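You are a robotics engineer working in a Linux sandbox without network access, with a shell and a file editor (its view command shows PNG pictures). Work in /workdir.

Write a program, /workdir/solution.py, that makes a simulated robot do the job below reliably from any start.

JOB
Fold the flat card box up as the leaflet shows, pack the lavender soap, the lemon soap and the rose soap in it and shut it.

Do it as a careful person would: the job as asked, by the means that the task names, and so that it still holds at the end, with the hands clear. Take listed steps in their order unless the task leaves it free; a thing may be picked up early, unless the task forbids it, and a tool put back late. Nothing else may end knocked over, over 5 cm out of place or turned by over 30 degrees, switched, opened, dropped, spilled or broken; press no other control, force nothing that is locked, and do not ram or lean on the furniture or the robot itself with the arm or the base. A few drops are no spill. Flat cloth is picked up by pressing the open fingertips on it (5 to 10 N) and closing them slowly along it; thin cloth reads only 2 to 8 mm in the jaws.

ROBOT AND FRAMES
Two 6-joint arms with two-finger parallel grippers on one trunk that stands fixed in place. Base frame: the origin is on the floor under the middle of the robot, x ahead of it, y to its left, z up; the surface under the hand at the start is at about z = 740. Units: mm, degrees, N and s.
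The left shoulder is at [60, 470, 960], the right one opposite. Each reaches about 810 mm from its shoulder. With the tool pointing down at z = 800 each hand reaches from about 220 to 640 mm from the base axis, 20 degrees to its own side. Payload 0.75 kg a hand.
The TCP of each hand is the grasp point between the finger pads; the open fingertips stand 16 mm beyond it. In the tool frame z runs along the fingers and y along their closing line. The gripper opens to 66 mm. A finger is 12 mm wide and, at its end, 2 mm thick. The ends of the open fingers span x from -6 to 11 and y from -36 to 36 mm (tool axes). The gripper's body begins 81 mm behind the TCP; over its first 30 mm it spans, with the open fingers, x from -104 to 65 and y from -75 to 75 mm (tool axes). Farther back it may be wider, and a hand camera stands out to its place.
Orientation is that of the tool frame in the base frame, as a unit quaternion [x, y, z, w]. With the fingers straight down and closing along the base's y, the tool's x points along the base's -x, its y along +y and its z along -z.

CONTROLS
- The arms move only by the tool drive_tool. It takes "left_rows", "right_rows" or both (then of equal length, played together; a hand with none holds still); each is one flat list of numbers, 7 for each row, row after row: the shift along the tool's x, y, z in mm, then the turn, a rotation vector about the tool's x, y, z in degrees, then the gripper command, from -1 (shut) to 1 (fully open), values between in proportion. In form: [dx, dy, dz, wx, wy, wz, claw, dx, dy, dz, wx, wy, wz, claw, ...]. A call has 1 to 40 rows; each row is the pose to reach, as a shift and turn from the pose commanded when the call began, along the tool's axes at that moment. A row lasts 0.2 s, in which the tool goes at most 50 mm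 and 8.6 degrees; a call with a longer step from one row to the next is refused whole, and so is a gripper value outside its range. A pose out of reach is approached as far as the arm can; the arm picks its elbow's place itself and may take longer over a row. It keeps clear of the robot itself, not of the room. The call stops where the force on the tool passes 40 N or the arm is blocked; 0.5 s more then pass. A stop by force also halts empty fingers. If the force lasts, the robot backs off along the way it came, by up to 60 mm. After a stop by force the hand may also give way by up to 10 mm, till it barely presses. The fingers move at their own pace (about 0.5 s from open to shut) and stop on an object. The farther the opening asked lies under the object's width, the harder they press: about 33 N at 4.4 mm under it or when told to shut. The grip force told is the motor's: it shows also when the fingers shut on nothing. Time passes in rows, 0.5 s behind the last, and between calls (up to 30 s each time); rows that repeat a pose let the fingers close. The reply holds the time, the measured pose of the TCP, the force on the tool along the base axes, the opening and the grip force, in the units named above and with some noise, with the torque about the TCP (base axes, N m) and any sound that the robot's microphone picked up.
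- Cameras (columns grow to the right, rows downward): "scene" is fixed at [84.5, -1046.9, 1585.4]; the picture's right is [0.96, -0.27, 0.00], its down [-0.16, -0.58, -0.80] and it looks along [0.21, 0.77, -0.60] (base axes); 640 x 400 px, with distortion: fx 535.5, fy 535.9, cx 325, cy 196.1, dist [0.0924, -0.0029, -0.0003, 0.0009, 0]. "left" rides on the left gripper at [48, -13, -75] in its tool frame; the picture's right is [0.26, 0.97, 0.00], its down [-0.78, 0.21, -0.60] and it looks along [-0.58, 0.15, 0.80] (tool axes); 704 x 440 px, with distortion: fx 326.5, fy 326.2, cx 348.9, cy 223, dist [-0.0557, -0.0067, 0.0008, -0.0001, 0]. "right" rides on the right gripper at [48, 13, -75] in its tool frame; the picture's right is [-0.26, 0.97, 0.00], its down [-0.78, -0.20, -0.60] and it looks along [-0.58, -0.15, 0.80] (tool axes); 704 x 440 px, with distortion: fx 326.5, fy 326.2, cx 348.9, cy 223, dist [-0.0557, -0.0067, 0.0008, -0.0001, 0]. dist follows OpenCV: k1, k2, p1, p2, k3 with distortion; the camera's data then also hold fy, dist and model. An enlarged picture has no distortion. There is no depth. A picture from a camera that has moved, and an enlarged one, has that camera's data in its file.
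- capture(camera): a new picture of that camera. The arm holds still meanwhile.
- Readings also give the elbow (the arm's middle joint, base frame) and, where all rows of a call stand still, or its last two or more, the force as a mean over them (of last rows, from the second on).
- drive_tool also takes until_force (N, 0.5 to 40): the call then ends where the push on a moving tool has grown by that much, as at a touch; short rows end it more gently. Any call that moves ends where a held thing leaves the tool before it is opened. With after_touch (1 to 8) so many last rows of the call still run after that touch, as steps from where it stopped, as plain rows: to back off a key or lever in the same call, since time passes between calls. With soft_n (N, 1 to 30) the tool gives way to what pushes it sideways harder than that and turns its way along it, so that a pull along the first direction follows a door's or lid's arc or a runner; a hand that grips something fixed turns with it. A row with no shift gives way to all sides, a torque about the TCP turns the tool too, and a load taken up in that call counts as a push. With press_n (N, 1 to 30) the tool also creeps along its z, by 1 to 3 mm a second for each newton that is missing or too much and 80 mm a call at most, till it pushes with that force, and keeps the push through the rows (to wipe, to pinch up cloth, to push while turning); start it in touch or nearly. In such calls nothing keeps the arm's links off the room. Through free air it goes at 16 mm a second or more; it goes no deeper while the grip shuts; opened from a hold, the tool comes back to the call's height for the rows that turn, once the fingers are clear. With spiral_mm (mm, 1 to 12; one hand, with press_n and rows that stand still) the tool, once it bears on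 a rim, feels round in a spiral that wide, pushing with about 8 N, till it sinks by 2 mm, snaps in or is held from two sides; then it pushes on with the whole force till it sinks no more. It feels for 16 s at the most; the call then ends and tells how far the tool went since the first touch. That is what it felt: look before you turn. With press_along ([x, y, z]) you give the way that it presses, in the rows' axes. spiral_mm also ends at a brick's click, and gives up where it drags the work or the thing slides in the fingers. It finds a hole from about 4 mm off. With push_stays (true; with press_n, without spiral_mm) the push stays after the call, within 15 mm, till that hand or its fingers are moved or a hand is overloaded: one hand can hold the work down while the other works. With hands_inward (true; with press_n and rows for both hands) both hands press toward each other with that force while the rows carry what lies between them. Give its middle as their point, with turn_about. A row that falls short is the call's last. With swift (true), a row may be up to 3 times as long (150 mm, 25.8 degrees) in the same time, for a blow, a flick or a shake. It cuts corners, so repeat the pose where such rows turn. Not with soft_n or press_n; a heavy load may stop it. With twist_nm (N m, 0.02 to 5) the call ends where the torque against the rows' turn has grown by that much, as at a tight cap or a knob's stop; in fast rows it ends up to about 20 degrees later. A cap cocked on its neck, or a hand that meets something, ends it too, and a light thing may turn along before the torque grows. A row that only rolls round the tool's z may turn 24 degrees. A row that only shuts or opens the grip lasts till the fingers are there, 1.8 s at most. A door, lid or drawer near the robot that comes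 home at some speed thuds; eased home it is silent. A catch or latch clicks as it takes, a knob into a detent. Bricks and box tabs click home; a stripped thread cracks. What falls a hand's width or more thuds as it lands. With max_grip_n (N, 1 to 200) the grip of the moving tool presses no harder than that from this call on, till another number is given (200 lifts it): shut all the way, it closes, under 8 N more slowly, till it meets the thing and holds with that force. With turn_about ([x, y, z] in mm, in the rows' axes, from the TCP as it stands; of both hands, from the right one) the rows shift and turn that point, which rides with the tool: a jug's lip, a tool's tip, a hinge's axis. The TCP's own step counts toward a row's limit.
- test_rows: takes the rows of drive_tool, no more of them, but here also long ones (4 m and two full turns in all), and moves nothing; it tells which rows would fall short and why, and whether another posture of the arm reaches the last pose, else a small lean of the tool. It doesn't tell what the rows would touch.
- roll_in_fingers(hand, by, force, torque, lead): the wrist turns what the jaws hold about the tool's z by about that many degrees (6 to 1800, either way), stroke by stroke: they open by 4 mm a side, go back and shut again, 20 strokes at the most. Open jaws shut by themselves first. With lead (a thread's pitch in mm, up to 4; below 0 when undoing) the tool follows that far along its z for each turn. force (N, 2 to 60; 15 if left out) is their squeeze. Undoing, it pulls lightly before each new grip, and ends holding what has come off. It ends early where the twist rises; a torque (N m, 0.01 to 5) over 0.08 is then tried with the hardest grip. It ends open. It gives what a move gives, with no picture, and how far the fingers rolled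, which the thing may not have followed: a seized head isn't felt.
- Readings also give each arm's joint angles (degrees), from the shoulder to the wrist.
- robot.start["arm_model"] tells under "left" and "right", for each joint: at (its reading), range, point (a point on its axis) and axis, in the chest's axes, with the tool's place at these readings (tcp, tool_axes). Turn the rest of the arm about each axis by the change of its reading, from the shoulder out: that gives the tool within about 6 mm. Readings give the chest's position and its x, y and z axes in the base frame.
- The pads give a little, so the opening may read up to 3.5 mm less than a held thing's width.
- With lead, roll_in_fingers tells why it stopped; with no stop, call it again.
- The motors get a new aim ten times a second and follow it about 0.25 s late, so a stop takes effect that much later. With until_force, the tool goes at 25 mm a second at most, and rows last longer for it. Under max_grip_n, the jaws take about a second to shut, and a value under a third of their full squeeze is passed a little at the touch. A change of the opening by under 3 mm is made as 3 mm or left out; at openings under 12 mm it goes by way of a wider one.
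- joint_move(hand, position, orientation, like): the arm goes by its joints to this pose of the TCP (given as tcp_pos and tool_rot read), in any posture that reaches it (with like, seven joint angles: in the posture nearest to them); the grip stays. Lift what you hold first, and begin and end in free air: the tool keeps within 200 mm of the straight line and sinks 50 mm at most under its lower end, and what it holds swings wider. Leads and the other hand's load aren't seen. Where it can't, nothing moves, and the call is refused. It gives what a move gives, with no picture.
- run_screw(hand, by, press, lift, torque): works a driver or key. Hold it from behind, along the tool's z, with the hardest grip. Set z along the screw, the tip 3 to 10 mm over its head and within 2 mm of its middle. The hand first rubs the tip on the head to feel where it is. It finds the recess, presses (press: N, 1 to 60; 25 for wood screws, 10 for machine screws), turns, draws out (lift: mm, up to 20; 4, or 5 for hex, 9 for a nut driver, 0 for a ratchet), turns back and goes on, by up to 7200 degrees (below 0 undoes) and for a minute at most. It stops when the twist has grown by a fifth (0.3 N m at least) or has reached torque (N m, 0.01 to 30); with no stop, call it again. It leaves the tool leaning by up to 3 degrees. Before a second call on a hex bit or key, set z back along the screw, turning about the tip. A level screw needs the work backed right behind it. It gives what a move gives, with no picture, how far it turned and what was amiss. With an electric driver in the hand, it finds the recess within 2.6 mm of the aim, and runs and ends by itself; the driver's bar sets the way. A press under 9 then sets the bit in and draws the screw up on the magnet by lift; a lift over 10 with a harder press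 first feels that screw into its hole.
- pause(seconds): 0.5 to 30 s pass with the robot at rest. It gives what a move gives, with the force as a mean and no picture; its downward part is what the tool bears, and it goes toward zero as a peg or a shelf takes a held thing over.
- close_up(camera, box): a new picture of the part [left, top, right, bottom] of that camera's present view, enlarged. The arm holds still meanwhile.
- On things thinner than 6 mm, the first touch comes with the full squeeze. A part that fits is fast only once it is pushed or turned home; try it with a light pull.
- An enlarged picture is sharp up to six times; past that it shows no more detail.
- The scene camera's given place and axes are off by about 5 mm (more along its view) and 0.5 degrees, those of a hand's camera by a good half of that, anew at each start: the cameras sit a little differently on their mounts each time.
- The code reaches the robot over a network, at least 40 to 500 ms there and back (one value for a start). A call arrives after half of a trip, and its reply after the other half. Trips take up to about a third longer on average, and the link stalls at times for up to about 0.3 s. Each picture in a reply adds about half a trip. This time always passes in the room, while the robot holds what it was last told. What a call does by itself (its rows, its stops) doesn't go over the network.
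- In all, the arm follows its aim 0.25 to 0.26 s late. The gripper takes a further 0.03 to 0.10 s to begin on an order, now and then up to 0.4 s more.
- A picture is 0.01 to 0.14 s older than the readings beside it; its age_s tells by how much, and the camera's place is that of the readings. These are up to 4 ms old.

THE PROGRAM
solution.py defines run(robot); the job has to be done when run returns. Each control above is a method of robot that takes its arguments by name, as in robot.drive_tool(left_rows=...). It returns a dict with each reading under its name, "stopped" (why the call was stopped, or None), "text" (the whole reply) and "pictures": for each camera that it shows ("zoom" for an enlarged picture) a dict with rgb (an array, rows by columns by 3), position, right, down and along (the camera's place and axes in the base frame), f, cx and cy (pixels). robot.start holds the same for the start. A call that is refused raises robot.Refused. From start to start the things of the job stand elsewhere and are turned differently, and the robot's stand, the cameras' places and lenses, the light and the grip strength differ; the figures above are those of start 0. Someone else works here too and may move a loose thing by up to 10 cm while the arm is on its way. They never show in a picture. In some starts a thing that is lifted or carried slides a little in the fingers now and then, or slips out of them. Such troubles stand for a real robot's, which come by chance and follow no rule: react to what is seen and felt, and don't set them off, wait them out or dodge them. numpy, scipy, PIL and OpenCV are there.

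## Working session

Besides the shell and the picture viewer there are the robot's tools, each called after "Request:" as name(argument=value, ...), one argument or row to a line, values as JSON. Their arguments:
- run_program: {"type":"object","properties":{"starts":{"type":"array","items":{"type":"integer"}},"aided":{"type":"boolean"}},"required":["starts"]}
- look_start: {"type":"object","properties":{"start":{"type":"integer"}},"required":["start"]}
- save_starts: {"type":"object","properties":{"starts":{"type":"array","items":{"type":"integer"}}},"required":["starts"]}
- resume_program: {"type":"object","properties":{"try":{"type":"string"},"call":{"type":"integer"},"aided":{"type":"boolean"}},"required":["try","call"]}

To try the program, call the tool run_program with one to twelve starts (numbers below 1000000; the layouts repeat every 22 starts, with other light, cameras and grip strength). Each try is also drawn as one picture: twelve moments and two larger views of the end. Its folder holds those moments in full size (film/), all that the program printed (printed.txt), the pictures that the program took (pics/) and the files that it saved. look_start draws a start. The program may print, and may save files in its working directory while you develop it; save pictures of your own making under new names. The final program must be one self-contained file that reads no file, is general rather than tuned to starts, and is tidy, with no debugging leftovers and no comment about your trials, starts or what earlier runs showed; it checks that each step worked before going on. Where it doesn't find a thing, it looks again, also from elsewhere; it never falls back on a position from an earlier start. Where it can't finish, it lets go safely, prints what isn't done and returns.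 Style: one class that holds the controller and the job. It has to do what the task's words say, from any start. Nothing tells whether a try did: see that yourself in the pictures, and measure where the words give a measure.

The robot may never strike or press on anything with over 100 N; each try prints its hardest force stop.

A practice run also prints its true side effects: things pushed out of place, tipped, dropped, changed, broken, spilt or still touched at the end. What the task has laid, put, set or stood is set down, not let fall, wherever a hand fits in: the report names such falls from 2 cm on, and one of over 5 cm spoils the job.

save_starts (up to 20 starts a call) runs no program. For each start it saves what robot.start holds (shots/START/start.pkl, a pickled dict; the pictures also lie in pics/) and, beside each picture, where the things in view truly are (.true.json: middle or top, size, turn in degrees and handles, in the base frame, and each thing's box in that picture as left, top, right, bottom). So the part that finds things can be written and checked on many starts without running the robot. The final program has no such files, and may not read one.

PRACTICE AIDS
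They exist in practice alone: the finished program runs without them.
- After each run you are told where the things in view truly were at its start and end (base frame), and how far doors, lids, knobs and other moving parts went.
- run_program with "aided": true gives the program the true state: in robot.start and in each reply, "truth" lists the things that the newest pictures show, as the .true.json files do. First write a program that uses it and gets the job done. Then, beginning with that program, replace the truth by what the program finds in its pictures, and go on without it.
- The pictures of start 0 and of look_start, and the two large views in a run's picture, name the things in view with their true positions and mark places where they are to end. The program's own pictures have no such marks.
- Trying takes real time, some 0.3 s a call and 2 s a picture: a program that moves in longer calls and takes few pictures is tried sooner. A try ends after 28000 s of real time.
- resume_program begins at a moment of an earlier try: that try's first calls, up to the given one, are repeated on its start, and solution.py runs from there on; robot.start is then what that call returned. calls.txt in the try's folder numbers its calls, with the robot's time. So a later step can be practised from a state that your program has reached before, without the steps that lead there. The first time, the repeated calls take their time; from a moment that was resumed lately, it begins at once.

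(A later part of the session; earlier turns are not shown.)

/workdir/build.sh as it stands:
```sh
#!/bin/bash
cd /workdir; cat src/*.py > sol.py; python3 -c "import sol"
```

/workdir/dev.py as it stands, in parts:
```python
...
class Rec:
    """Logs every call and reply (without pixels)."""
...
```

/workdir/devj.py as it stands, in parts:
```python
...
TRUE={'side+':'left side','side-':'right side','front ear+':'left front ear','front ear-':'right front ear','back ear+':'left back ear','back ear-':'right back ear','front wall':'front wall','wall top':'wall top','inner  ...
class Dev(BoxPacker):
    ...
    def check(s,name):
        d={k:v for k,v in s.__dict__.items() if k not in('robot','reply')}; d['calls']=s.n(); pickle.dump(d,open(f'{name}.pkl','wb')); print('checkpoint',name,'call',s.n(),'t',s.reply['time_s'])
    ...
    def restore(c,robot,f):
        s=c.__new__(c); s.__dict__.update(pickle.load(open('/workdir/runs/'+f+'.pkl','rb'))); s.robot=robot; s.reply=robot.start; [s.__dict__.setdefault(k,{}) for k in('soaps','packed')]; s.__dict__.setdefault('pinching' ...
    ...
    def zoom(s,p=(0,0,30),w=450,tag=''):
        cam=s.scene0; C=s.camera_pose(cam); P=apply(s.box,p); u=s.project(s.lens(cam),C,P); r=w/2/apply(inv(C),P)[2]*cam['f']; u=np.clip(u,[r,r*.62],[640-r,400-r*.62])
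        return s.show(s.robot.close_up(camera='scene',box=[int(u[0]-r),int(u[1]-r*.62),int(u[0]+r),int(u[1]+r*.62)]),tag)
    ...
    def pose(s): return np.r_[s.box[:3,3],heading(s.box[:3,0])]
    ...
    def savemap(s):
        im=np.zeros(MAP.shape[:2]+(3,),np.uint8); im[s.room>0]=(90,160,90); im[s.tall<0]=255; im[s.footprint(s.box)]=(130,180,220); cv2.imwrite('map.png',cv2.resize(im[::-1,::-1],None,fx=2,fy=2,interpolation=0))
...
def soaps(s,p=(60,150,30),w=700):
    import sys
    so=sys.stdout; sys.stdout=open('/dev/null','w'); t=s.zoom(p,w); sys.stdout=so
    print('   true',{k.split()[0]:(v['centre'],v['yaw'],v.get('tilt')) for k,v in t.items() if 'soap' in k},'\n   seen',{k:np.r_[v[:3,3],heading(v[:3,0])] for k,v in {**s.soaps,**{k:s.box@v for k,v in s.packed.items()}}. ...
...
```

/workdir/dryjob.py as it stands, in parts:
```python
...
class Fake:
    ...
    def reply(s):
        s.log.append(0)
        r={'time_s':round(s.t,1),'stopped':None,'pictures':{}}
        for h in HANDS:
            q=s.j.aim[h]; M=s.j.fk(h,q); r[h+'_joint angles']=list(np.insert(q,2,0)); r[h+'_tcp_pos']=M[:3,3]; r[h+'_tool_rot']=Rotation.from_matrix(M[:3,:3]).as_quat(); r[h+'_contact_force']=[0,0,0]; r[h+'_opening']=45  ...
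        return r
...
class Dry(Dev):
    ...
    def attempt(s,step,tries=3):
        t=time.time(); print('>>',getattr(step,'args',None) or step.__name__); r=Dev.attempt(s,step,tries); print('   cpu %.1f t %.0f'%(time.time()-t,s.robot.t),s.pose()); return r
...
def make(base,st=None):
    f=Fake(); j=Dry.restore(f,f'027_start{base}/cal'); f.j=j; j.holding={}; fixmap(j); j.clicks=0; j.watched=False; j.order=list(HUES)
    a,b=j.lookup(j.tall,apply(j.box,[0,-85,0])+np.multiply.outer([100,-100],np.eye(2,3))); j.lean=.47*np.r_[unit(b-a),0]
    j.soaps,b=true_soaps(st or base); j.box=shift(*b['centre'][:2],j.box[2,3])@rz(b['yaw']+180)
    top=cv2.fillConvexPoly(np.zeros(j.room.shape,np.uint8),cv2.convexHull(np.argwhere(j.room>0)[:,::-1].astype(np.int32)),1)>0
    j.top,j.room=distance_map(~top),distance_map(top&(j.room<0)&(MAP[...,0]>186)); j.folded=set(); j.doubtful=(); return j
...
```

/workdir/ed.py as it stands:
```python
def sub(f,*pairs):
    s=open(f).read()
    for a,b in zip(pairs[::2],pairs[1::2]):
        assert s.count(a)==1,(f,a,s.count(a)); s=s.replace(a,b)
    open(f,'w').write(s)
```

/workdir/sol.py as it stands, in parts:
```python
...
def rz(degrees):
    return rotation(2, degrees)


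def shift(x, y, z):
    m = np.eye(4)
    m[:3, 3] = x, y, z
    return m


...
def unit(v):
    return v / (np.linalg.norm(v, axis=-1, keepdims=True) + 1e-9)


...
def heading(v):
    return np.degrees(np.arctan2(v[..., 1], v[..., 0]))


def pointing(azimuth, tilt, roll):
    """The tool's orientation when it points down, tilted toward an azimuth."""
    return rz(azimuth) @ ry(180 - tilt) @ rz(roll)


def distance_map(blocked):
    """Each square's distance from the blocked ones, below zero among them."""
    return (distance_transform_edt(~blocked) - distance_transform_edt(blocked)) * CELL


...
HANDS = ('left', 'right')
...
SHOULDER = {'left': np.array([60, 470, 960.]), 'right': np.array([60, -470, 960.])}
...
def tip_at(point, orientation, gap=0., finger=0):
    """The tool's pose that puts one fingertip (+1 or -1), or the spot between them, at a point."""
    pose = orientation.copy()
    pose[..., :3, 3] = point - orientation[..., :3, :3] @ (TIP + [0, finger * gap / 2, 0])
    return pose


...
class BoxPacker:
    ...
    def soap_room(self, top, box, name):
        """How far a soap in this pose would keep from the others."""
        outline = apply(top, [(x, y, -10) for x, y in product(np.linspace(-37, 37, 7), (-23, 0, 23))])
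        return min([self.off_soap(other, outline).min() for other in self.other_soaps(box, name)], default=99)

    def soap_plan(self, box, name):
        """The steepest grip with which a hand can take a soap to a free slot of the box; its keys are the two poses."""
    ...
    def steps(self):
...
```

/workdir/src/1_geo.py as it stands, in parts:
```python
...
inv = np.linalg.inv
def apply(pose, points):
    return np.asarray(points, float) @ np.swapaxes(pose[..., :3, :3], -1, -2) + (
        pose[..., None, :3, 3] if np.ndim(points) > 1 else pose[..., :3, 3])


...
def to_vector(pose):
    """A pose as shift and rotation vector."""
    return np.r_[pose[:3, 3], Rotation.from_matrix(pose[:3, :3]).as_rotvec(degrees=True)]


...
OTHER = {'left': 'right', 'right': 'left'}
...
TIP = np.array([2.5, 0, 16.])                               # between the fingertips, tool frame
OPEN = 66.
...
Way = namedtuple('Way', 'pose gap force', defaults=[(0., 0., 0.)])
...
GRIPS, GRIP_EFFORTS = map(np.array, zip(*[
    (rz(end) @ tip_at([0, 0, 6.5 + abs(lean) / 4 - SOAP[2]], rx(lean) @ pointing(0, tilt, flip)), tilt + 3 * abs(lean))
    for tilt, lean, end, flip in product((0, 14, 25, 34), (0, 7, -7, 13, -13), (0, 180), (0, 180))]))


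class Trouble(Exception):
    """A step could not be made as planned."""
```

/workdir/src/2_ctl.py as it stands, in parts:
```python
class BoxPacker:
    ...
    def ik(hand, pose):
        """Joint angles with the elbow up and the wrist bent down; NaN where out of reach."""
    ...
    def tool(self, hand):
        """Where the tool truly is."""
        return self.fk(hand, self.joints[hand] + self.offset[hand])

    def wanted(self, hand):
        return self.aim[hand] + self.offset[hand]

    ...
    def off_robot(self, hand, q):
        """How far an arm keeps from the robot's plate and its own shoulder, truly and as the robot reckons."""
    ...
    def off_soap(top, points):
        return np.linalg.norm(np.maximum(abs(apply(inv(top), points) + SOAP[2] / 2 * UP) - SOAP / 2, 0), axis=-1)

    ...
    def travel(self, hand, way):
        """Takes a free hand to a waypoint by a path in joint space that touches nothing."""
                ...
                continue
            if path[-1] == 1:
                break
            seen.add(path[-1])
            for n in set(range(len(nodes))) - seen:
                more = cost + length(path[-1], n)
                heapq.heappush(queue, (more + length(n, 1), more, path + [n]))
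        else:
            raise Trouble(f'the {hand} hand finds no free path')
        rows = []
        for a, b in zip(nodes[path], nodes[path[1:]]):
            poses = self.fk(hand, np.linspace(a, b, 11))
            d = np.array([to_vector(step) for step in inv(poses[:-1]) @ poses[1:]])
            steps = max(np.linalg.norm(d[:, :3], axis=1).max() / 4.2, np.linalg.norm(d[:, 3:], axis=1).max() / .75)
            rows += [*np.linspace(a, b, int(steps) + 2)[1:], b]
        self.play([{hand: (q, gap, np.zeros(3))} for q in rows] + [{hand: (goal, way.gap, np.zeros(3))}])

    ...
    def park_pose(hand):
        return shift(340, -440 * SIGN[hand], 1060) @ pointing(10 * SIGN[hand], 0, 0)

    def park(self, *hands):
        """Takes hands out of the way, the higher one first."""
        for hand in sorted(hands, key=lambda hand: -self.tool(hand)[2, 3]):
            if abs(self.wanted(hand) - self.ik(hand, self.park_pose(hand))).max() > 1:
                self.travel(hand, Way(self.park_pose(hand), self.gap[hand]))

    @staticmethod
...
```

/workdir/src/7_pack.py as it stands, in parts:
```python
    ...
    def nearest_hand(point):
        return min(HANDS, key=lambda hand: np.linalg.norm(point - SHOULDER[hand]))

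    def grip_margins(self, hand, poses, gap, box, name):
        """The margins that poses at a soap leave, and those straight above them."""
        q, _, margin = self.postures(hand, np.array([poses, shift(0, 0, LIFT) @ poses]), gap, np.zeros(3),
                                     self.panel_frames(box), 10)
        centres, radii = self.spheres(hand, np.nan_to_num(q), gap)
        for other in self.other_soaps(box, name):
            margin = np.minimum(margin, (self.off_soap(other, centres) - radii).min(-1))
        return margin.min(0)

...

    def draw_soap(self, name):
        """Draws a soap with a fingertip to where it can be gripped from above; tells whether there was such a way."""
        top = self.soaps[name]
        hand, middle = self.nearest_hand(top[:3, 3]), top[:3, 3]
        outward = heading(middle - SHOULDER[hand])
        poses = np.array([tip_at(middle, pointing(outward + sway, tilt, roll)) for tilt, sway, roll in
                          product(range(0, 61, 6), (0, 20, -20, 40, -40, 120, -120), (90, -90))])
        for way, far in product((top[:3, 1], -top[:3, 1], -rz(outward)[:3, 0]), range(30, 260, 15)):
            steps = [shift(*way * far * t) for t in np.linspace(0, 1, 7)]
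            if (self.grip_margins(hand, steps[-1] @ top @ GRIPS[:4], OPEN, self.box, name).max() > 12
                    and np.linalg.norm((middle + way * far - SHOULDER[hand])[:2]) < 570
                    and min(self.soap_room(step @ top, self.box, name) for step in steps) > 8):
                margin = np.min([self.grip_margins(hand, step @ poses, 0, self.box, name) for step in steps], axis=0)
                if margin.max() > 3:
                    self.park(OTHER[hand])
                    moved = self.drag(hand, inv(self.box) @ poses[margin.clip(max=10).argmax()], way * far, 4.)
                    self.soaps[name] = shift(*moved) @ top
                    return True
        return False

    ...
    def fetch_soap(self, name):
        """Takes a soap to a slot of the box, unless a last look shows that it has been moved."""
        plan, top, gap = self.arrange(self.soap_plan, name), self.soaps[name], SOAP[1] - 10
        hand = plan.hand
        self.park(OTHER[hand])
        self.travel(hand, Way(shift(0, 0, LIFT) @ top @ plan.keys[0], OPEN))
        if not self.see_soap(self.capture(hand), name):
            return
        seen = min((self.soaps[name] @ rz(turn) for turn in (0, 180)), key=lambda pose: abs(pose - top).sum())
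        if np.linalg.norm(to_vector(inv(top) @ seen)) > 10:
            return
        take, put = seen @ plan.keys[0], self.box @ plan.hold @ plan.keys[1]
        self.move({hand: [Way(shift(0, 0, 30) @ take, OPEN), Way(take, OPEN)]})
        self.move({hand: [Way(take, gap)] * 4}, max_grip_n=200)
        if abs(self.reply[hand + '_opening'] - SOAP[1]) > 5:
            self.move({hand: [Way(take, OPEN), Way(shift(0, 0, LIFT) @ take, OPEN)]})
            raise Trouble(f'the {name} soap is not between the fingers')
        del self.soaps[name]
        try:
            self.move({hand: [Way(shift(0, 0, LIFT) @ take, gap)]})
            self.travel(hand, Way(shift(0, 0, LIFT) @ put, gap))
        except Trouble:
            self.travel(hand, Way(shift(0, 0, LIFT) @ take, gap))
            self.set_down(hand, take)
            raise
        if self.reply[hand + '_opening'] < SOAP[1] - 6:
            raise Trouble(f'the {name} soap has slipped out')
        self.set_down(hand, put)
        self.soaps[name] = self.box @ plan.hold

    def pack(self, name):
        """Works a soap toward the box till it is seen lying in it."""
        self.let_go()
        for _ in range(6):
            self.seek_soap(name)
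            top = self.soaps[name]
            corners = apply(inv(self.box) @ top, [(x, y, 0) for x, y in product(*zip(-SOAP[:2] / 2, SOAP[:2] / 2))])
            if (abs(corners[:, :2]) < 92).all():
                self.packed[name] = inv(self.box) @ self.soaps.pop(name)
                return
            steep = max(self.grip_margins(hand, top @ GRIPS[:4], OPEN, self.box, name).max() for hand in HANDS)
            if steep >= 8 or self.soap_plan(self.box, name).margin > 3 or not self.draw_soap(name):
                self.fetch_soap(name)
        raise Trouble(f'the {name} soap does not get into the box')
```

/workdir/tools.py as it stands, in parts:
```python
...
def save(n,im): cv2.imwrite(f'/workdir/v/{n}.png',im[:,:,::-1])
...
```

View /workdir/shots/6/pics/000_scene.png

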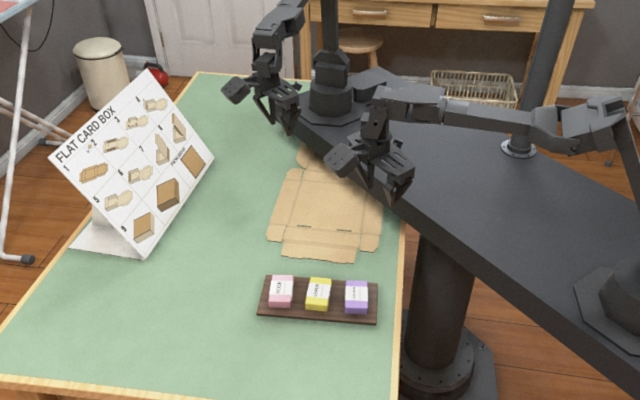

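```bash
cd /workdir; export OMP_NUM_THREADS=1 OPENBLAS_NUM_THREADS=1; python3 - <<'E'
from ed import sub
sub('src/2_ctl.py','''            raise Trouble(f'the {hand} hand finds no free path')''','''            raise NoPath(f'the {hand} hand finds no free path')''',
'''        """Takes hands out of the way, the higher one first."""
        for hand in sorted(hands, key=lambda hand: -self.tool(hand)[2, 3]):
            if abs(self.wanted(hand) - self.ik(hand, self.park_pose(hand))).max() > 1:
                self.travel(hand, Way(self.park_pose(hand), self.gap[hand]))
''','''        """Takes hands out of the way, the higher one first; a free hand that bars the path goes too."""
        def leave(hand):
            if abs(self.wanted(hand) - self.ik(hand, self.park_pose(hand))).max() > 1:
                self.travel(hand, Way(self.park_pose(hand), self.gap[hand]))

        for hand in sorted(hands, key=lambda hand: -self.tool(hand)[2, 3]):
            try:
                leave(hand)
            except NoPath:
                if OTHER[hand] in self.holding:
                    raise
                leave(OTHER[hand])
                leave(hand)
''')
sub('src/1_geo.py','''    """A step could not be made as planned."""
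''','''    """A step could not be made as planned."""


class NoPath(Trouble):
    """A hand cannot get to where it is wanted."""
''')
E
./build.sh
cat > drysave.py <<'E'
from dryjob import *
b=int(sys.argv[1]); j=make(b)
for n,f in j.steps():
    if n=='pack the soaps': break
    if not j.attempt(f): print('FAILED',n); break
d={k:v for k,v in j.__dict__.items() if k not in('robot','reply')}; pickle.dump(d,open(f'/workdir/v/dry{b}.pkl','wb'))
E
(timeout 550 python3 -u drysave.py 1 > /tmp/d1.txt 2>&1; timeout 550 python3 -u drysave.py 4 > /tmp/d4.txt 2>&1) & timeout 550 python3 -u drysave.py 6 > /tmp/d6.txt 2>&1; wait; cut -c1-150 /tmp/d1.txt /tmp/d4.txt /tmp/d6.txt
```

```text
>> get_bearings
   cpu 0.0 t 0 [ 339.  -127.   742.5  -45. ]
>> ('side+',)
['side+'] plan 10.0 right hold [-58.   0.   3.] tilt 38 q [ 32.7  37.7  94.5   7.7  49.3 -17.5] [ 59.7  48.9  81.9  53.1  26.3 -97.6]
   cpu 1.6 t 53 [ 339.  -127.   742.5  -45. ]
>> ('side-',)
carry right [ 385. -120.] -21.000000000000014
['side-'] plan 10.0 left hold [38. 64.  3.] tilt 32 q [ 64.7  47.6  74.4  -5.1  53.8 -43.4] [ 38.6  42.6  91.9  46.   27.6 -67.7]
   cpu 12.0 t 133 [ 385.  -120.   742.5  -21. ]
>> turn_in_ear
['front ear-'] plan 10.0 left hold [  60. -120.    3.] tilt 6 q [58.5 58.3 46.5 -0.  75.2 21.7] [ 35.6  29.9 110.2  -9.5  38.9 153. ]
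   cpu 0.7 t 180 [ 385.  -120.   742.5  -21. ]
>> turn_in_ear
['back ear+'] plan 10.0 right hold [-60. 165.   3.] tilt 1 q [ 35.1  30.8 100.2  -0.   49.   71.9] [ 51.8  48.7  71.8  -0.5  58.7 167. ]
   cpu 0.8 t 222 [ 385.  -120.   742.5  -21. ]
>> turn_in_ear
['back ear-'] plan 10.0 right hold [-60. 165.   3.] tilt 1 q [  57.1   21.2  119.7  -18.8   34.9 -102.6] [ 51.8  48.7  71.8  -0.5  58.7 167. ]
   cpu 0.5 t 247 [ 385.  -120.   742.5  -21. ]
>> turn_in_ear
carry left [ 355. -120.] -21.000000000000014
['front ear+'] plan 10.0 right hold [-60. 165.   3.] tilt 7 q [43.4 63.2 37.8  7.7 88.3 39.3] [56.4 44.2 81.2 -7.3 50.9 71.9]
   cpu 1.5 t 311 [ 355.  -120.   742.5  -21. ]
>> raise_front
['front wall'] plan 10.0 left hold [-60. -54.   3.] tilt 4 q [  51.9   41.2   87.4    6.9   48.5 -153.5] [ 53.3  29.  111.9   6.2  39.3 158.1]
   cpu 1.3 t 378 [ 355.  -120.   742.5  -21. ]
>> roll_front
['front wall', 'wall top', 'inner wall'] plan 10.0 left hold [ -0. -60.   3.] tilt 8 q [  62.2   53.6   62.6  -17.2   49.8 -129.3] [ 43.2  28.6 113.3 
   cpu 0.3 t 419 [ 355.  -120.   742.5  -21. ]
>> seat_tabs
() plan 10.0 left hold [ -0. -60.   3.] tilt 8 q [  60.4   54.9   58.7  -11.5   55.3 -134.9] [ 43.2  28.6 113.3  12.1  33.3  71.6]
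   cpu 0.2 t 443 [ 355.  -120.   742.5  -21. ]
>> raise_back
carry left [370. -40.] -9.000000000000014
['back wall'] plan 10.0 right hold [ 0.  93.  19.5] tilt 0 q [45.2 10.8 85.3  4.9 77.3 53.4] [  52.4   47.8   70.     0.    62.2 -136.6]
   cpu 1.7 t 514 [370.  -40.  742.5  -9. ]
>> fold_wing
['back wall', 'wing+'] plan 4.5 right hold [ 0.  93.  19.5] tilt 0 q [ 20.5   0.4 126.2  26.1  31.8  75.7] [  52.4   47.8   70.     0.    62.2 -136.6]
   cpu 0.7 t 547 [370.  -40.  742.5  -9. ]
>> fold_wing
carry left [355. -40.] 14.999999999999986
['back wall', 'wing-'] plan 10.0 right hold [-0.  93.  19.5] tilt 0 q [ 20.6  13.2 107.2  19.2  76.1 111. ] [  57.5   42.7   80.2    0.    57.2 -107.5
   cpu 1.8 t 607 [355.  -40.  742.5  15. ]
>> fold_flap
['back wall', 'flap'] plan 10.0 right hold [-0.  93.  19.5] tilt 0 q [ 40.3  27.   95.9 -35.5  78.6  39.3] [  57.5   42.7   80.2    0.    57.2 -107.5]
   cpu 0.5 t 635 [355.  -40.  742.5  15. ]
>> get_bearings
   cpu 0.0 t 0 [330.    0.  740.7   0. ]
>> ('side+',)
['side+'] plan 10.0 left hold [-58.  64.   3.] tilt 11 q [ 44.   56.1  57.3   4.4  71.  132.4] [ 72.2  57.9  54.3 -11.8  65.9 120.5]
   cpu 1.4 t 66 [330.    0.  740.7   0. ]
>> ('side-',)
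carry left [385. -20.] 12.0
['side-'] plan 8.6 right hold [ 58. -64.   3.] tilt 35 q [ 58.   31.4 107.7  -7.2  37.  141.5] [52.  58.  61.6 11.3 26.  72. ]
   cpu 16.7 t 149 [385.  -20.  740.7  12. ]
>> turn_in_ear
['front ear+'] plan 10.0 left hold [  -0. -120.    3.] tilt 0 q [47.  49.1 65.1 -0.  65.8 74.7] [ 43.4  41.7  86.3  -0.2  51.9 146.4]
   cpu 0.7 t 197 [385.  -20.  740.7  12. ]
>> turn_in_ear
['front ear-'] plan 10.0 left hold [  -0. -120.    3.] tilt 0 q [  64.2   36.3   91.3  -14.2   47.3 -110.4] [ 43.4  41.7  86.3  -0.2  51.9 146.4]
   cpu 0.6 t 223 [385.  -20.  740.7  12. ]
>> turn_in_ear
['back ear+'] plan 10.0 right hold [-30. 165.   3.] tilt 0 q [43.2 52.3 58.6 -0.  69.  47. ] [ 51.7  34.2 101.7   0.2  44.1  47.5]
   cpu 0.7 t 266 [385.  -20.  740.7  12. ]
>> turn_in_ear
['back ear-'] plan 10.0 right hold [-30. 165.   3.] tilt 0 q [51.2 34.7 93.1 -0.  52.2 23.4] [ 51.7  34.2 101.7   0.2  44.1  47.5]
   cpu 0.4 t 294 [385.  -20.  740.7  12. ]
>> raise_front
['front wall'] plan 10.0 left hold [  0. -54.   3.] tilt 9 q [  46.4   32.   106.7    5.3   36.3 -125.8] [  46.9   45.2   79.9    9.8   50.3 -105.7]
   cpu 1.6 t 352 [385.  -20.  740.7  12. ]
>> roll_front
['front wall', 'wall top', 'inner wall'] plan 10.0 left hold [ 30. -30.   3.] tilt 19 q [  53.2   45.1   77.1    0.    57.8 -114.8] [43.7 49.5 73.  20
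   cpu 0.5 t 396 [385.  -20.  740.7  12. ]
>> seat_tabs
() plan 10.0 left hold [ 30. -30.   3.] tilt 19 q [  52.8   43.9   79.4    0.    56.7 -115.2] [43.7 49.5 73.  20.6 49.  42.8]
   cpu 0.3 t 415 [385.  -20.  740.7  12. ]
>> raise_back
['back wall'] plan 10.0 right hold [ 0.  93.  19.5] tilt 0 q [41.5 23.8 66.2  7.2 85.9 29.2] [  52.8   43.3   79.4    0.    57.4 -115.2]
   cpu 1.2 t 480 [385.  -20.  740.7  12. ]
>> fold_wing
['back wall', 'wing-'] plan 10.0 right hold [ 0.  93.  19.5] tilt 0 q [ 19.1  14.7 106.6  26.5  72.3 110. ] [  52.8   43.3   79.4    0.    57.4 -115.2
   cpu 0.5 t 507 [385.  -20.  740.7  12. ]
>> fold_wing
carry left [355. -20.] 0.0
['back wall', 'wing+'] plan 10.0 right hold [ 0.  93.  19.5] tilt 0 q [ 21.5   7.2 117.6  28.8  36.4  66.9] [  53.6   41.8   82.2    0.    56.  -126.4
   cpu 1.4 t 570 [355.  -20.  740.7   0. ]
>> fold_flap
['back wall', 'flap'] plan 10.0 right hold [ 0.  93.  19.5] tilt 0 q [ 45.2  24.3 101.1 -26.4  85.   54.8] [  53.6   41.8   82.2    0.    56.  -126.4]
   cpu 0.7 t 598 [355.  -20.  740.7   0. ]
>> get_bearings
   cpu 0.0 t 0 [ 268.  -198.   743.3  -45. ]
>> ('side+',)
['side+'] plan 10.0 right hold [-18.   0.   3.] tilt 34 q [ 29.2  25.5 119.4   9.6  37.1 -23.5] [68.9 63.7 48.8 22.3 38.4 95.5]
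   cpu 1.7 t 57 [ 268.  -198.   743.3  -45. ]
>> ('side-',)
carry right [ 355. -200.] -33.000000000000014
['side-'] plan 10.0 left hold [38. 64.  3.] tilt 20 q [ 67.5  59.5  50.2  -3.7  65.4 -54.1] [ 33.1  34.8 103.5  28.8  32.  121.5]
   cpu 3.5 t 143 [ 355.  -200.   743.3  -33. ]
>> turn_in_ear
['front ear+'] plan 8.7 right hold [-60. 165.   3.] tilt 12 q [37.7 40.6 81.2 -0.  58.3 46.4] [  53.7   58.    53.6    8.6   59.6 -136.1]
   cpu 1.0 t 195 [ 355.  -200.   743.3  -33. ]
>> turn_in_ear
['back ear+'] plan 8.7 right hold [-60. 165.   3.] tilt 12 q [ 28.7  19.  122.   -0.   39.   77.5] [  53.7   58.    53.6    8.6   59.6 -136.1]
   cpu 0.9 t 221 [ 355.  -200.   743.3  -33. ]
>> turn_in_ear
carry left [ 340. -200.] -9.000000000000014
['front ear-'] plan 10.0 right hold [ 60. 165.   3.] tilt 19 q [ 62.8  30.7 101.2 -16.1  48.7  98.2] [ 49.5  65.3  40.6  16.9  63.3 104.9]
   cpu 1.6 t 278 [ 340.  -200.   743.3   -9. ]
>> turn_in_ear
carry right [ 325. -180.] 14.999999999999986
['back ear-'] plan 10.0 right hold [ 30. 165.   3.] tilt 0 q [ 40.   13.9 131.1  -0.   35.    9.3] [ 62.3  52.4  64.   -0.   63.5 131.2]
   cpu 1.5 t 337 [ 325.  -180.   743.3   15. ]
>> raise_front
['front wall'] plan 10.0 left hold [ 60. -34.   3.] tilt 12 q [  57.1   48.6   72.3    2.3   53.4 -109.2] [  36.3   29.6  111.8   13.6   28.6 -162.5]
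   cpu 1.8 t 398 [ 325.  -180.   743.3   15. ]
>> roll_front
carry right [ 325. -120.] 2.999999999999986
['front wall', 'wall top', 'inner wall'] plan 10.0 left hold [-30. -30.   3.] tilt 22 q [62.5 57.7 51.4  0.  71.  65.5] [  43.    27.7  119.2   42.6  
   cpu 1.2 t 462 [ 325.  -120.   743.3    3. ]
>> seat_tabs
() plan 10.0 left hold [-30. -30.   3.] tilt 22 q [  62.6   55.3   56.     0.    68.7 -114.4] [  43.    27.7  119.2   42.6   30.4 -117.1]
   cpu 0.4 t 488 [ 325.  -120.   743.3    3. ]
>> raise_back
['back wall'] plan 10.0 right hold [-0.  93.  19.5] tilt 0 q [ 37.7  -1.6 101.    7.   76.   33.2] [  62.6   54.8   55.9    0.    69.3 -114.4]
   cpu 1.4 t 555 [ 325.  -120.   743.3    3. ]
>> fold_wing
['back wall', 'wing+'] plan 10.0 right hold [-0.  93.  19.5] tilt 0 q [  5.1   1.1 125.1  34.5  43.6  44.8] [  62.6   54.8   55.9    0.    69.3 -114.4
   cpu 0.5 t 586 [ 325.  -120.   743.3    3. ]
>> fold_wing
carry left [325. -80.] 14.999999999999986
['back wall', 'wing-'] plan 10.0 right hold [ 0.  93.  19.5] tilt 0 q [ 12.2   5.3 119.6  24.   72.6 100.5] [62.1 46.3 72.9  0.  60.9 77.1]
   cpu 1.4 t 647 [325.  -80.  743.3  15. ]
>> fold_flap
['back wall', 'flap'] plan 10.0 right hold [ 0.  93.  19.5] tilt 0 q [ 38.7  19.5 108.6 -36.9  73.7  41.3] [62.1 46.3 72.9  0.  60.9 77.1]
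   cpu 0.6 t 677 [325.  -80.  743.3  15. ]
```

```bash
cd /workdir; export OMP_NUM_THREADS=1 OPENBLAS_NUM_THREADS=1; cat > drysoap.py <<'E'
from dryjob import *
import io,contextlib
BASE={**dict.fromkeys((0,3,4,5,14,21),4),**dict.fromkeys((1,2,8,9,13,16,18,19,20),1),**dict.fromkeys((6,7,10,11,12,15,17),6)}
def load(st):
    j=make(BASE[st],st); soaps=j.soaps
    j.__dict__.update(pickle.load(open(f'/workdir/v/dry{BASE[st]}.pkl','rb'))); j.soaps=soaps
    # the board of this start
    t=list(soaps.values()); mid=t[1][:3,3]; ax=unit(t[2][:3,3]-t[0][:3,3]); d=MAP-mid
    board=(abs(d@ax)<125)&(abs(d@np.cross(ax,UP))<55)
    j.room=distance_map(board|(j.tall<0)); return j
_f=Dry.fetch_soap
def f(s,n):
    p=s.soap_plan(s.box,n)
    print('fetch',n,s.soaps[n][:3,3],'margin %.1f'%p.margin,p.hand,p.hold[:2,3] if p.hand else '','tilt %.0f'%np.degrees(np.arccos(-p.keys[0][2,2])) if p.hand else ''); _f(s,n)
Dry.fetch_soap=f
def work(st):
    out=io.StringIO()
    with contextlib.redirect_stdout(out):
        j=load(st); print('=== start',st)
        ok=j.attempt(j.pack_soaps,1) and j.attempt(j.shut,1); print('OK' if ok else 'FAIL')
    return out.getvalue()
if __name__=='__main__':
    import multiprocessing as mp
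    with mp.Pool(2) as p:
        for t in p.imap(work,eval(sys.argv[1])): print('\n'.join(l[:110] for l in t.split('\n') if l and not l.startswith('>>')),flush=True)
E
timeout 570 python3 -u drysoap.py "(0,4,1,8,13,6,7,12)"
```

```text
=== start 0
fetch lavender [239. 316. 774.] margin 4.2 left [ 35. -46.] tilt 14
fetch lemon [318. 330. 774.] margin 5.1 left [-35. -46.] tilt 0
fetch rose [397. 343. 774.] margin 5.5 left [ 0. 34.] tilt 0
   cpu 1.9 t 122 [355.  -20.  740.7   0. ]
['back wall', 'lid'] plan 10.0 right hold [ 0.  93.  19.5] tilt 0 q [ 31.    5.8 115.1  55.3  47.5  -3.9] [  5
   cpu 1.3 t 204 [355.  -20.  740.7   0. ]
OK
=== start 4
fetch lavender [239. 316. 774.] margin 4.2 left [ 35. -46.] tilt 14
fetch lemon [318. 330. 774.] margin 5.1 left [-35. -46.] tilt 0
fetch rose [397. 343. 774.] margin 5.5 left [ 0. 34.] tilt 0
   cpu 1.8 t 122 [355.  -20.  740.7   0. ]
['back wall', 'lid'] plan 10.0 right hold [ 0.  93.  19.5] tilt 0 q [ 31.    5.8 115.1  55.3  47.5  -3.9] [  5
   cpu 1.3 t 204 [355.  -20.  740.7   0. ]
OK
=== start 1
fetch lavender [496. 158. 774.] margin 6.0 left [-35. -46.] tilt 14
drag left [-62.5  64.7  -0. ] -> [-62.5  64.7  -0. ] tilt 12
fetch lemon [490.5 166.7 774. ] margin 5.7 left [ 35. -46.] tilt 14
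drag left [-103.4   86.8   -0. ] -> [-103.4   86.8   -0. ] tilt 48
fetch rose [506.6 132.8 774. ] margin 5.5 left [-0. 34.] tilt 0
   cpu 2.3 t 161 [355.  -40.  742.5  15. ]
['back wall', 'lid'] plan 10.0 right hold [-0.  93.  19.5] tilt 0 q [ 25.4  10.2 108.5  51.2  63.1 -14.8] [  5
   cpu 1.1 t 256 [355.  -40.  742.5  15. ]
OK
=== start 8
fetch lavender [520. 178. 774.] margin 6.0 left [-35. -46.] tilt 14
drag left [-64.7  62.5  -0. ] -> [-64.7  62.5  -0. ] tilt 12
fetch lemon [514.3 187.5 774. ] margin 5.7 left [ 35. -46.] tilt 14
drag left [-106.4   83.1   -0. ] -> [-106.4   83.1    0. ] tilt 36
fetch rose [532.6 154.1 774. ] margin 5.5 left [-0. 34.] tilt 0
   cpu 2.2 t 155 [355.  -40.  742.5  15. ]
['back wall', 'lid'] plan 10.0 right hold [-0.  93.  19.5] tilt 0 q [ 25.4  10.2 108.5  51.2  63.1 -14.8] [  5
   cpu 1.2 t 250 [355.  -40.  742.5  15. ]
OK
=== start 13
fetch lavender [552. 109. 774.] margin 6.0 left [-35. -46.] tilt 14
fetch lemon [622. 149. 774.] margin 5.5 left [ 35. -46.] tilt 16
drag left [-123.3   54.9   -0. ] -> [-123.3   54.9   -0. ] tilt 30
fetch rose [567.7 243.9 774. ] margin 5.5 left [-0. 34.] tilt 0
   cpu 1.8 t 130 [355.  -40.  742.5  15. ]
['back wall', 'lid'] plan 10.0 right hold [-0.  93.  19.5] tilt 0 q [ 25.4  10.2 108.5  51.2  63.1 -14.8] [  5
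   cpu 1.1 t 219 [355.  -40.  742.5  15. ]
OK
=== start 6
fetch lavender [416.  95. 774.] margin 10.8 left [ 35. -46.] tilt 26
drag left [-64.7  62.5  -0. ] -> [-64.7  62.5   0. ] tilt 6
fetch lemon [410.3 103.5 774. ] margin 2.9 right [-35. -46.] tilt 25
carry left [325. -40.] 50.999999999999986
fetch rose [534. -13. 774.] margin 0.0 None  
Trouble: there is no place for the box where the hands can work on it
   cpu 37.1 t 117 [325.  -40.  743.3  51. ]
FAIL
=== start 7
fetch lavender [454. 103. 774.] margin 10.8 left [ 35. -46.] tilt 26
drag left [-55.4  70.9  -0. ] -> [-55.4  70.9  -0. ] tilt 12
fetch lemon [449.6 112.9 774. ] margin 2.9 left [-35. -46.] tilt 25
carry left [340. -40.] 26.999999999999986
fetch rose [556. -20. 774.] margin 1.8 right [ 0. 34.] tilt 25
Trouble: there is no place for the box where the hands can work on it
   cpu 20.1 t 117 [340.  -40.  743.3  27. ]
FAIL
=== start 12
fetch lavender [437.  85. 774.] margin 10.8 left [ 35. -46.] tilt 26
drag left [-76.3  47.7  -0. ] -> [-76.3  47.7  -0. ] tilt 12
fetch lemon [430.7  91.7 774. ] margin 2.9 right [-35. -46.] tilt 25
carry left [325. -80.] -9.000000000000014
drag left [-121.3   59.2   -0. ] -> [-121.3   59.2    0. ] tilt 36
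fetch rose [454.7  63.2 774. ] margin 5.5 left [ 0. 34.] tilt 0
   cpu 25.2 t 167 [325.  -80.  743.3  -9. ]
['back wall', 'lid'] plan 10.0 right hold [ 0.  93.  19.5] tilt 0 q [ 28.4 -10.3 133.6  57.7  41.7  -2.5] [  5
   cpu 1.4 t 252 [325.  -80.  743.3  -9. ]
OK
```

```bash
cd /workdir; export OMP_NUM_THREADS=1 OPENBLAS_NUM_THREADS=1; python3 - <<'E'
from ed import sub
sub('src/7_pack.py','''        hand, middle = self.nearest_hand(top[:3, 3]), top[:3, 3]
        outward = heading(middle - SHOULDER[hand])
        poses = np.array([tip_at(middle, pointing(outward + sway, tilt, roll)) for tilt, sway, roll in
                          product(range(0, 61, 6), (0, 20, -20, 40, -40, 120, -120), (90, -90))])
        for way, far in product((top[:3, 1], -top[:3, 1], -rz(outward)[:3, 0]), range(30, 260, 15)):
            steps = [shift(*way * far * t) for t in np.linspace(0, 1, 7)]
''','''        middle = top[:3, 3]
        for sense, far, hand in product((1, -1, 0), range(30, 260, 15), HANDS):
            outward = heading(middle - SHOULDER[hand])
            way = sense * top[:3, 1] if sense else -rz(outward)[:3, 0]
            steps = [shift(*way * far * t) for t in np.linspace(0, 1, 7)]
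''','''                margin = np.min([self.grip_margins(hand, step @ poses, 0,''','''                poses = np.array([tip_at(middle, pointing(outward + sway, tilt, roll)) for tilt, sway, roll in
                                  product(range(0, 61, 6), (0, 20, -20, 40, -40, 120, -120), (90, -90))])
                margin = np.min([self.grip_margins(hand, step @ poses, 0,''',
'''(self.off_soap(other, centres) - radii).min(-1))''','''(self.off_soap(other, centres) - radii).min(-1) + 2)''')
E
./build.sh; timeout 570 python3 -u drysoap.py "(6,7,10,11,15,17,13,14,5,21,19,20)" | grep -v "cpu\|back wall"
```

```text
=== start 6
fetch lavender [416.  95. 774.] margin 10.8 left [ 35. -46.] tilt 26
fetch lemon [475.  41. 774.] margin 5.3 left [-35. -46.] tilt 26
drag left [-94.6  73.9  -0. ] -> [-94.6  73.9   0. ] tilt 24
fetch rose [439.4  60.9 774. ] margin 5.5 left [ 0. 34.] tilt 0
OK
=== start 7
fetch lavender [454. 103. 774.] margin 10.8 left [ 35. -46.] tilt 26
fetch lemon [505.  42. 774.] margin 5.3 left [-35. -46.] tilt 26
drag left [-93.8  97.1  -0. ] -> [-93.8  97.1   0. ] tilt 48
fetch rose [462.2  77.1 774. ] margin 5.5 left [ 0. 34.] tilt 0
OK
=== start 10
fetch lavender [430. 106. 774.] margin 10.8 left [ 35. -46.] tilt 26
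fetch lemon [492.  56. 774.] margin 5.3 left [-35. -46.] tilt 26
drag left [-98.3  68.8  -0. ] -> [-98.3  68.8  -0. ] tilt 30
fetch rose [456.7  74.8 774. ] margin 5.5 left [ 0. 34.] tilt 0
OK
=== start 11
fetch lavender [443. 120. 774.] margin 10.8 left [ 35. -46.] tilt 26
fetch lemon [504.  68. 774.] margin 5.3 left [-35. -46.] tilt 26
drag left [-95.8  72.2  -0. ] -> [-95.8  72.2  -0. ] tilt 30
fetch rose [468.2  87.2 774. ] margin 5.5 left [ 0. 34.] tilt 0
OK
=== start 15
fetch lavender [436. 122. 774.] margin 10.8 left [ 35. -46.] tilt 26
fetch lemon [486.  60. 774.] margin 5.3 left [-35. -46.] tilt 26
drag left [-71.6  76.8  -0. ] -> [-71.6  76.8  -0. ] tilt 24
fetch rose [464.4  74.8 774. ] margin 5.5 left [ 0. 34.] tilt 0
OK
=== start 17
fetch lavender [432. 108. 774.] margin 10.8 left [ 35. -46.] tilt 26
fetch lemon [494.  58. 774.] margin 5.3 left [-35. -46.] tilt 26
drag left [-98.3  68.8  -0. ] -> [-98.3  68.8  -0. ] tilt 30
fetch rose [457.7  75.8 774. ] margin 5.5 left [ 0. 34.] tilt 0
OK
=== start 13
fetch lavender [552. 109. 774.] margin 6.0 left [-35. -46.] tilt 14
fetch lemon [622. 149. 774.] margin 7.5 left [ 35. -46.] tilt 16
drag left [-123.3   54.9   -0. ] -> [-123.3   54.9   -0. ] tilt 30
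fetch rose [567.7 243.9 774. ] margin 5.5 left [-0. 34.] tilt 0
OK
=== start 14
fetch lavender [221. 258. 774.] margin 1.6 left [ 35. -46.] tilt 19
Trouble: there is no place for the box where the hands can work on it
FAIL
=== start 5
fetch lavender [249. 334. 774.] margin 5.1 left [-35. -46.] tilt 0
fetch lemon [329. 324. 774.] margin 6.0 left [ 35. -46.] tilt 14
fetch rose [408. 313. 774.] margin 5.5 left [ 0. 34.] tilt 0
OK
=== start 21
fetch lavender [246. 315. 774.] margin 5.1 left [-35. -46.] tilt 0
fetch lemon [326. 317. 774.] margin 6.0 left [ 35. -46.] tilt 14
fetch rose [406. 318. 774.] margin 5.5 left [ 0. 34.] tilt 0
OK
=== start 19
fetch lavender [526. 192. 774.] margin 6.0 left [-35. -46.] tilt 14
fetch lemon [579. 132. 774.] margin 3.9 left [ 35. -46.] tilt 19
drag left [-95.5  95.5  -0. ] -> [-95.5  95.5  -0. ] tilt 36
fetch rose [536.5 167.5 774. ] margin 5.5 left [-0. 34.] tilt 0
OK
=== start 20
fetch lavender [489. 161. 774.] margin 6.0 left [-35. -46.] tilt 14
drag left [-60.2  66.9  -0. ] -> [-60.2  66.9  -0. ] tilt 6
fetch lemon [484.8 169.9 774. ] margin 5.7 left [ 35. -46.] tilt 14
drag left [-89.2  80.3  -0. ] -> [-89.2  80.3   0. ] tilt 30
fetch rose [510.8 126.3 774. ] margin 5.5 left [-0. 34.] tilt 0
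OK
```

```bash
cd /workdir; export OMP_NUM_THREADS=1 OPENBLAS_NUM_THREADS=1; python3 - <<'E'
from ed import sub
sub('src/7_pack.py','''    def draw_soap(self, name):
        """Draws a soap with a fingertip to where it can be gripped from above; tells whether there was such a way."""''',
'''    def draw_soap(self, name, grips, least):
        """Draws a soap with a fingertip to where one of these grips leaves a margin; tells whether there was a way."""''',
'''range(30, 260, 15), HANDS)''','''(10, 15, 20, *range(30, 260, 15)), HANDS)''',
'''steps[-1] @ top @ GRIPS[:4], OPEN, self.box, name).max() > 12''','''steps[-1] @ top @ grips, OPEN, self.box, name).max() > least''',
'''            steep = max(self.grip_margins(hand, top @ GRIPS[:4], OPEN, self.box, name).max() for hand in HANDS)
            if steep >= 8 or self.soap_plan(self.box, name).margin > 3 or not self.draw_soap(name):
                self.fetch_soap(name)
''','''            margins = np.maximum(*(self.grip_margins(hand, top @ GRIPS, OPEN, self.box, name) for hand in HANDS))
            drawn = (margins[STEEP].max() < 8 and self.soap_plan(self.box, name).margin <= 3
                     and (self.draw_soap(name, GRIPS[STEEP], 12) or margins.max() < 5 and self.draw_soap(name, GRIPS, 6)))
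            if not drawn:
                self.fetch_soap(name)
''')
sub('src/1_geo.py','''(0, 180), (0, 180))]))
''','''(0, 180), (0, 180))]))
STEEP = GRIP_EFFORTS == 0
''')
E
./build.sh; timeout 570 python3 -u drysoap.py "(14,3,12,8)" | grep -v "cpu\|back wall"; cat dev.py | head -60; cat solution.py | head -30
```

```text
=== start 14
fetch lavender [221. 258. 774.] margin 1.6 left [ 35. -46.] tilt 19
Trouble: there is no place for the box where the hands can work on it
FAIL
=== start 3
fetch lavender [235. 309. 774.] margin 7.2 left [ 35. -46.] tilt 16
fetch lemon [315. 317. 774.] margin 5.1 left [-35. -46.] tilt 0
fetch rose [394. 325. 774.] margin 5.5 left [ 0. 34.] tilt 0
OK
=== start 12
fetch lavender [437.  85. 774.] margin 10.8 left [ 35. -46.] tilt 26
fetch lemon [507.  44. 774.] margin 5.3 right [-35. -46.] tilt 26
drag left [-121.3   59.2   -0. ] -> [-121.3   59.2    0. ] tilt 36
fetch rose [454.7  63.2 774. ] margin 5.5 left [ 0. 34.] tilt 0
OK
=== start 8
fetch lavender [520. 178. 774.] margin 6.0 left [-35. -46.] tilt 14
fetch lemon [579. 125. 774.] margin 3.9 left [ 35. -46.] tilt 19
drag left [-106.4   83.1   -0. ] -> [-106.4   83.1    0. ] tilt 36
fetch rose [532.6 154.1 774. ] margin 5.5 left [-0. 34.] tilt 0
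OK
import pickle, numpy as np
class Rec:
    """Logs every call and reply (without pixels)."""
    def __init__(s, robot):
        s.r=robot; s.log=[('start',{},s.strip(robot.start))]; s.start=robot.start; s.Refused=robot.Refused
    def strip(s,r):
        d={k:v for k,v in r.items() if k!='pictures'}
        d['pictures']={c:{k:v for k,v in p.items() if k!='rgb'} for c,p in (r.get('pictures') or {}).items()}
        return d
    def __getattr__(s,n):
        f=getattr(s.r,n)
        def g(**k):
            r=f(**k); s.log.append((n,k,s.strip(r))); return r
        return g
    def save(s): pickle.dump(s.log,open('log.pkl','wb'))
import sys; sys.path.insert(0,'/workdir')
from feas import *
def st(j,tag):
    t=quiet_truth(j,(0,40,50),380); print(tag,{short(k):v for k,v in t.items() if k in('lid','back wall','lid flap')},'tips',j.tip('right'),j.tip('left'))
def job(j):
    Dev.note=lambda s,h,k,e: st(s,'%s ex %.1f'%([round(v) for v in k.angles.values()],e)) if sum(k.angles.values())>150 else None
    print(j.angles)
    print(j.shut())
    j.robot.pause(seconds=10); st(j,'10 s'); j.check('shut'); j.park(*HANDS); j.truth()
def run(robot): session(robot,job,'060_start1/soaps')
```

```bash
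cd /workdir; export OMP_NUM_THREADS=1 OPENBLAS_NUM_THREADS=1; cat > /tmp/c.py <<'E'
import sys; sys.path.insert(0,'/workdir')
from drysoap import *
j=load(14); n='lavender'; top=j.soaps[n]; print(j.offset)
for d in (0,5,10,15,20,25):
    t=shift(d,0,0)@top; m=j.grip_margins('left',t@GRIPS,OPEN,j.box,n); i=m.argmax(); q=j.ik('left',t@GRIPS[i])
    print(d,m.max().round(1),GRIP_EFFORTS[i],'steep',m[STEEP].max().round(1),'robot',j.off_robot('left',q).round(1),'room',j.soap_room(t,j.box,n))
E
python3 /tmp/c.py
```

```text
{'left': array([-0.4,  0.1, -0.4,  1.3,  1.1, -0.8]), 'right': array([ 0.6, -0.1,  0.1, -2.1,  0.8, -0.8])}
0 1.6 53 steep -17.1 robot 1.6 room 30.86479674655462
5 2.1 39 steep -12.1 robot 4.2 room 25.865190576987125
10 2.0 21 steep -7.1 robot 2.5 room 20.86577314555103
15 -0.1 14 steep -2.1 robot -0.1 room 15.866722860733827
20 -1.9 14 steep -2.1 robot 1.1 room 10.868546347928428
25 -2.0 21 steep -2.5 robot -1.1 room 5.873474703682931
```

```bash
cd /workdir; export OMP_NUM_THREADS=1 OPENBLAS_NUM_THREADS=1; python3 - <<'E'
from ed import sub
sub('src/7_pack.py','''    def draw_soap(self, name, grips, least):
        """Draws a soap with a fingertip to where one of these grips leaves a margin; tells whether there was a way."""''',
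'''    def draw_soap(self, name):
        """Draws a soap with a fingertip to where it can be gripped from above; tells whether there was such a way."""''',
'''(10, 15, 20, *range(30, 260, 15)), HANDS)''','''range(30, 260, 15), HANDS)''',
'''steps[-1] @ top @ grips, OPEN, self.box, name).max() > least''','''steps[-1] @ top @ STEEP, OPEN, self.box, name).max() > 12''',
'''            margins = np.maximum(*(self.grip_margins(hand, top @ GRIPS, OPEN, self.box, name) for hand in HANDS))
            drawn = (margins[STEEP].max() < 8 and self.soap_plan(self.box, name).margin <= 3
                     and (self.draw_soap(name, GRIPS[STEEP], 12) or margins.max() < 5 and self.draw_soap(name, GRIPS, 6)))
            if not drawn:
                self.fetch_soap(name)
''','''            steep = max(self.grip_margins(hand, top @ STEEP, OPEN, self.box, name).max() for hand in HANDS)
            if steep >= 8 or self.soap_plan(self.box, name).margin > 3 or not self.draw_soap(name):
                self.fetch_soap(name)
''')
sub('src/1_geo.py','STEEP = GRIP_EFFORTS == 0','STEEP = GRIPS[GRIP_EFFORTS == 0]')
E
./build.sh
cat > devrun.py <<'E'
"""Whole job with reports and a checkpoint after each step."""
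import os
os.environ['OMP_NUM_THREADS']=os.environ['OPENBLAS_NUM_THREADS']='1'
from devj import *
cv2.setNumThreads(1)
SH={'side+':'s+','side-':'s-','front ear+':'fe+','front ear-':'fe-','back ear+':'be+','back ear-':'be-','front wall':'fw','wall top':'wt','inner wall':'iw','back wall':'bw','lid':'lid','wing+':'w+','wing-':'w-','flap':'flap'}
class Run(Dev):
    done=0; tries=3; until=99
    def report(s,tag=''):
        import sys
        so=sys.stdout; sys.stdout=open('/dev/null','w'); t=s.zoom((0,20,30),620); sys.stdout=so
        b=t.get('',{}); 
        if b: print(' T%s'%tag,b.get('centre'),round((b.get('yaw',0)+360)%360-180,1),'tilt',b.get('tilt'),' '.join('%s %.0f'%(SH[k],s.true[v]) for k,v in TRUE.items() if abs(s.true.get(v,0))>.9))
        print(' M%s'%tag,s.pose(),' '.join('%s %.0f'%(SH[k],v) for k,v in s.angles.items() if abs(v)>.9),'t',s.reply['time_s'],'call',s.n())
        if s.done>=14: print('  soaps',{k.split()[0]:(v['centre'],v['yaw'],v.get('tilt')) for k,v in t.items() if k.endswith('soap')})
    def perform(s,p):
        print(' ',[SH[h] for h in p.hinges],'m %.0f'%p.margin,p.hand,'hold',apply(p.hold,TIP).round(),'tilt %.0f'%np.degrees(np.arccos(-p.hold[2,2])),'k',apply(p.keys[3].pose,TIP).round(),'q',s.ik(p.hand,s.box@p.keys[len(p.keys)//2].pose).round(),'call',s.n())
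        try: return Dev.perform(s,p)
        finally: print()
    def note_fit(s,fits): print('   fit',[f[2] for f in fits],{SH[k]:round(v) for k,v in max(fits,key=lambda f:f[2])[1].items()},to_vector(inv(s.box)@max(fits,key=lambda f:f[2])[0])[[0,1,5]])
    def calibrate(s,a,t=()):
        e=Dev.calibrate(s,a,t); print('  cal',e); return e
    def withdraw(s):
        s.report('!'); Dev.withdraw(s)
    def see_soap(s,v,name):
        r=Dev.see_soap(s,v,name); print('   see',name,np.r_[s.soaps[name][:3,3],heading(s.soaps[name][:3,0])] if r else None); return r
    def set_down(s,h,p): print('   set down',h,apply(inv(s.box)@p,TIP),'tilt %.0f'%np.degrees(np.arccos(-p[2,2])),'gap',s.reply[h+'_opening']); Dev.set_down(s,h,p)
    def do_job(s):
        t0=time.time()
        for name,step in s.steps()[s.done:s.until]:
            print('>>',s.done,name,'real %.0f cpu %.0f'%(time.time()-t0,time.process_time()),flush=True)
            if not s.attempt(step,s.tries): print('FAILED',name); break
            s.report(); 
            if s.done==0: s.savemap(); print('  soaps',{k:np.r_[v[:2,3],heading(v[:3,0])] for k,v in s.soaps.items()},s.offset)
            s.done+=1; so=s.check(str(s.done))
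        else: print('DONE')
        with suppress(Trouble): s.withdraw()
def go(robot,ck=None,job=None,**k):
    robot=Rec(robot); t0=time.time()
    if ck: j=Run.restore(robot,ck)
    else: j=Run(robot); j.scene0={k:v for k,v in robot.start['pictures']['scene'].items() if k!='rgb'}
    j.__dict__.pop('tries',None); j.__dict__.pop('until',None); j.__dict__.update(k)
    try: (job or Run.do_job)(j)
    except Exception: print(traceback.format_exc()[-900:])
    finally: robot.save(); print('end t',j.reply['time_s'],'real',round(time.time()-t0))
E
cat > solution.py <<'E'
import sys; sys.path.insert(0,'/workdir')
from devrun import *
def run(robot): go(robot)
E
python3 -c "import solution"
```

```text
(no output)
```

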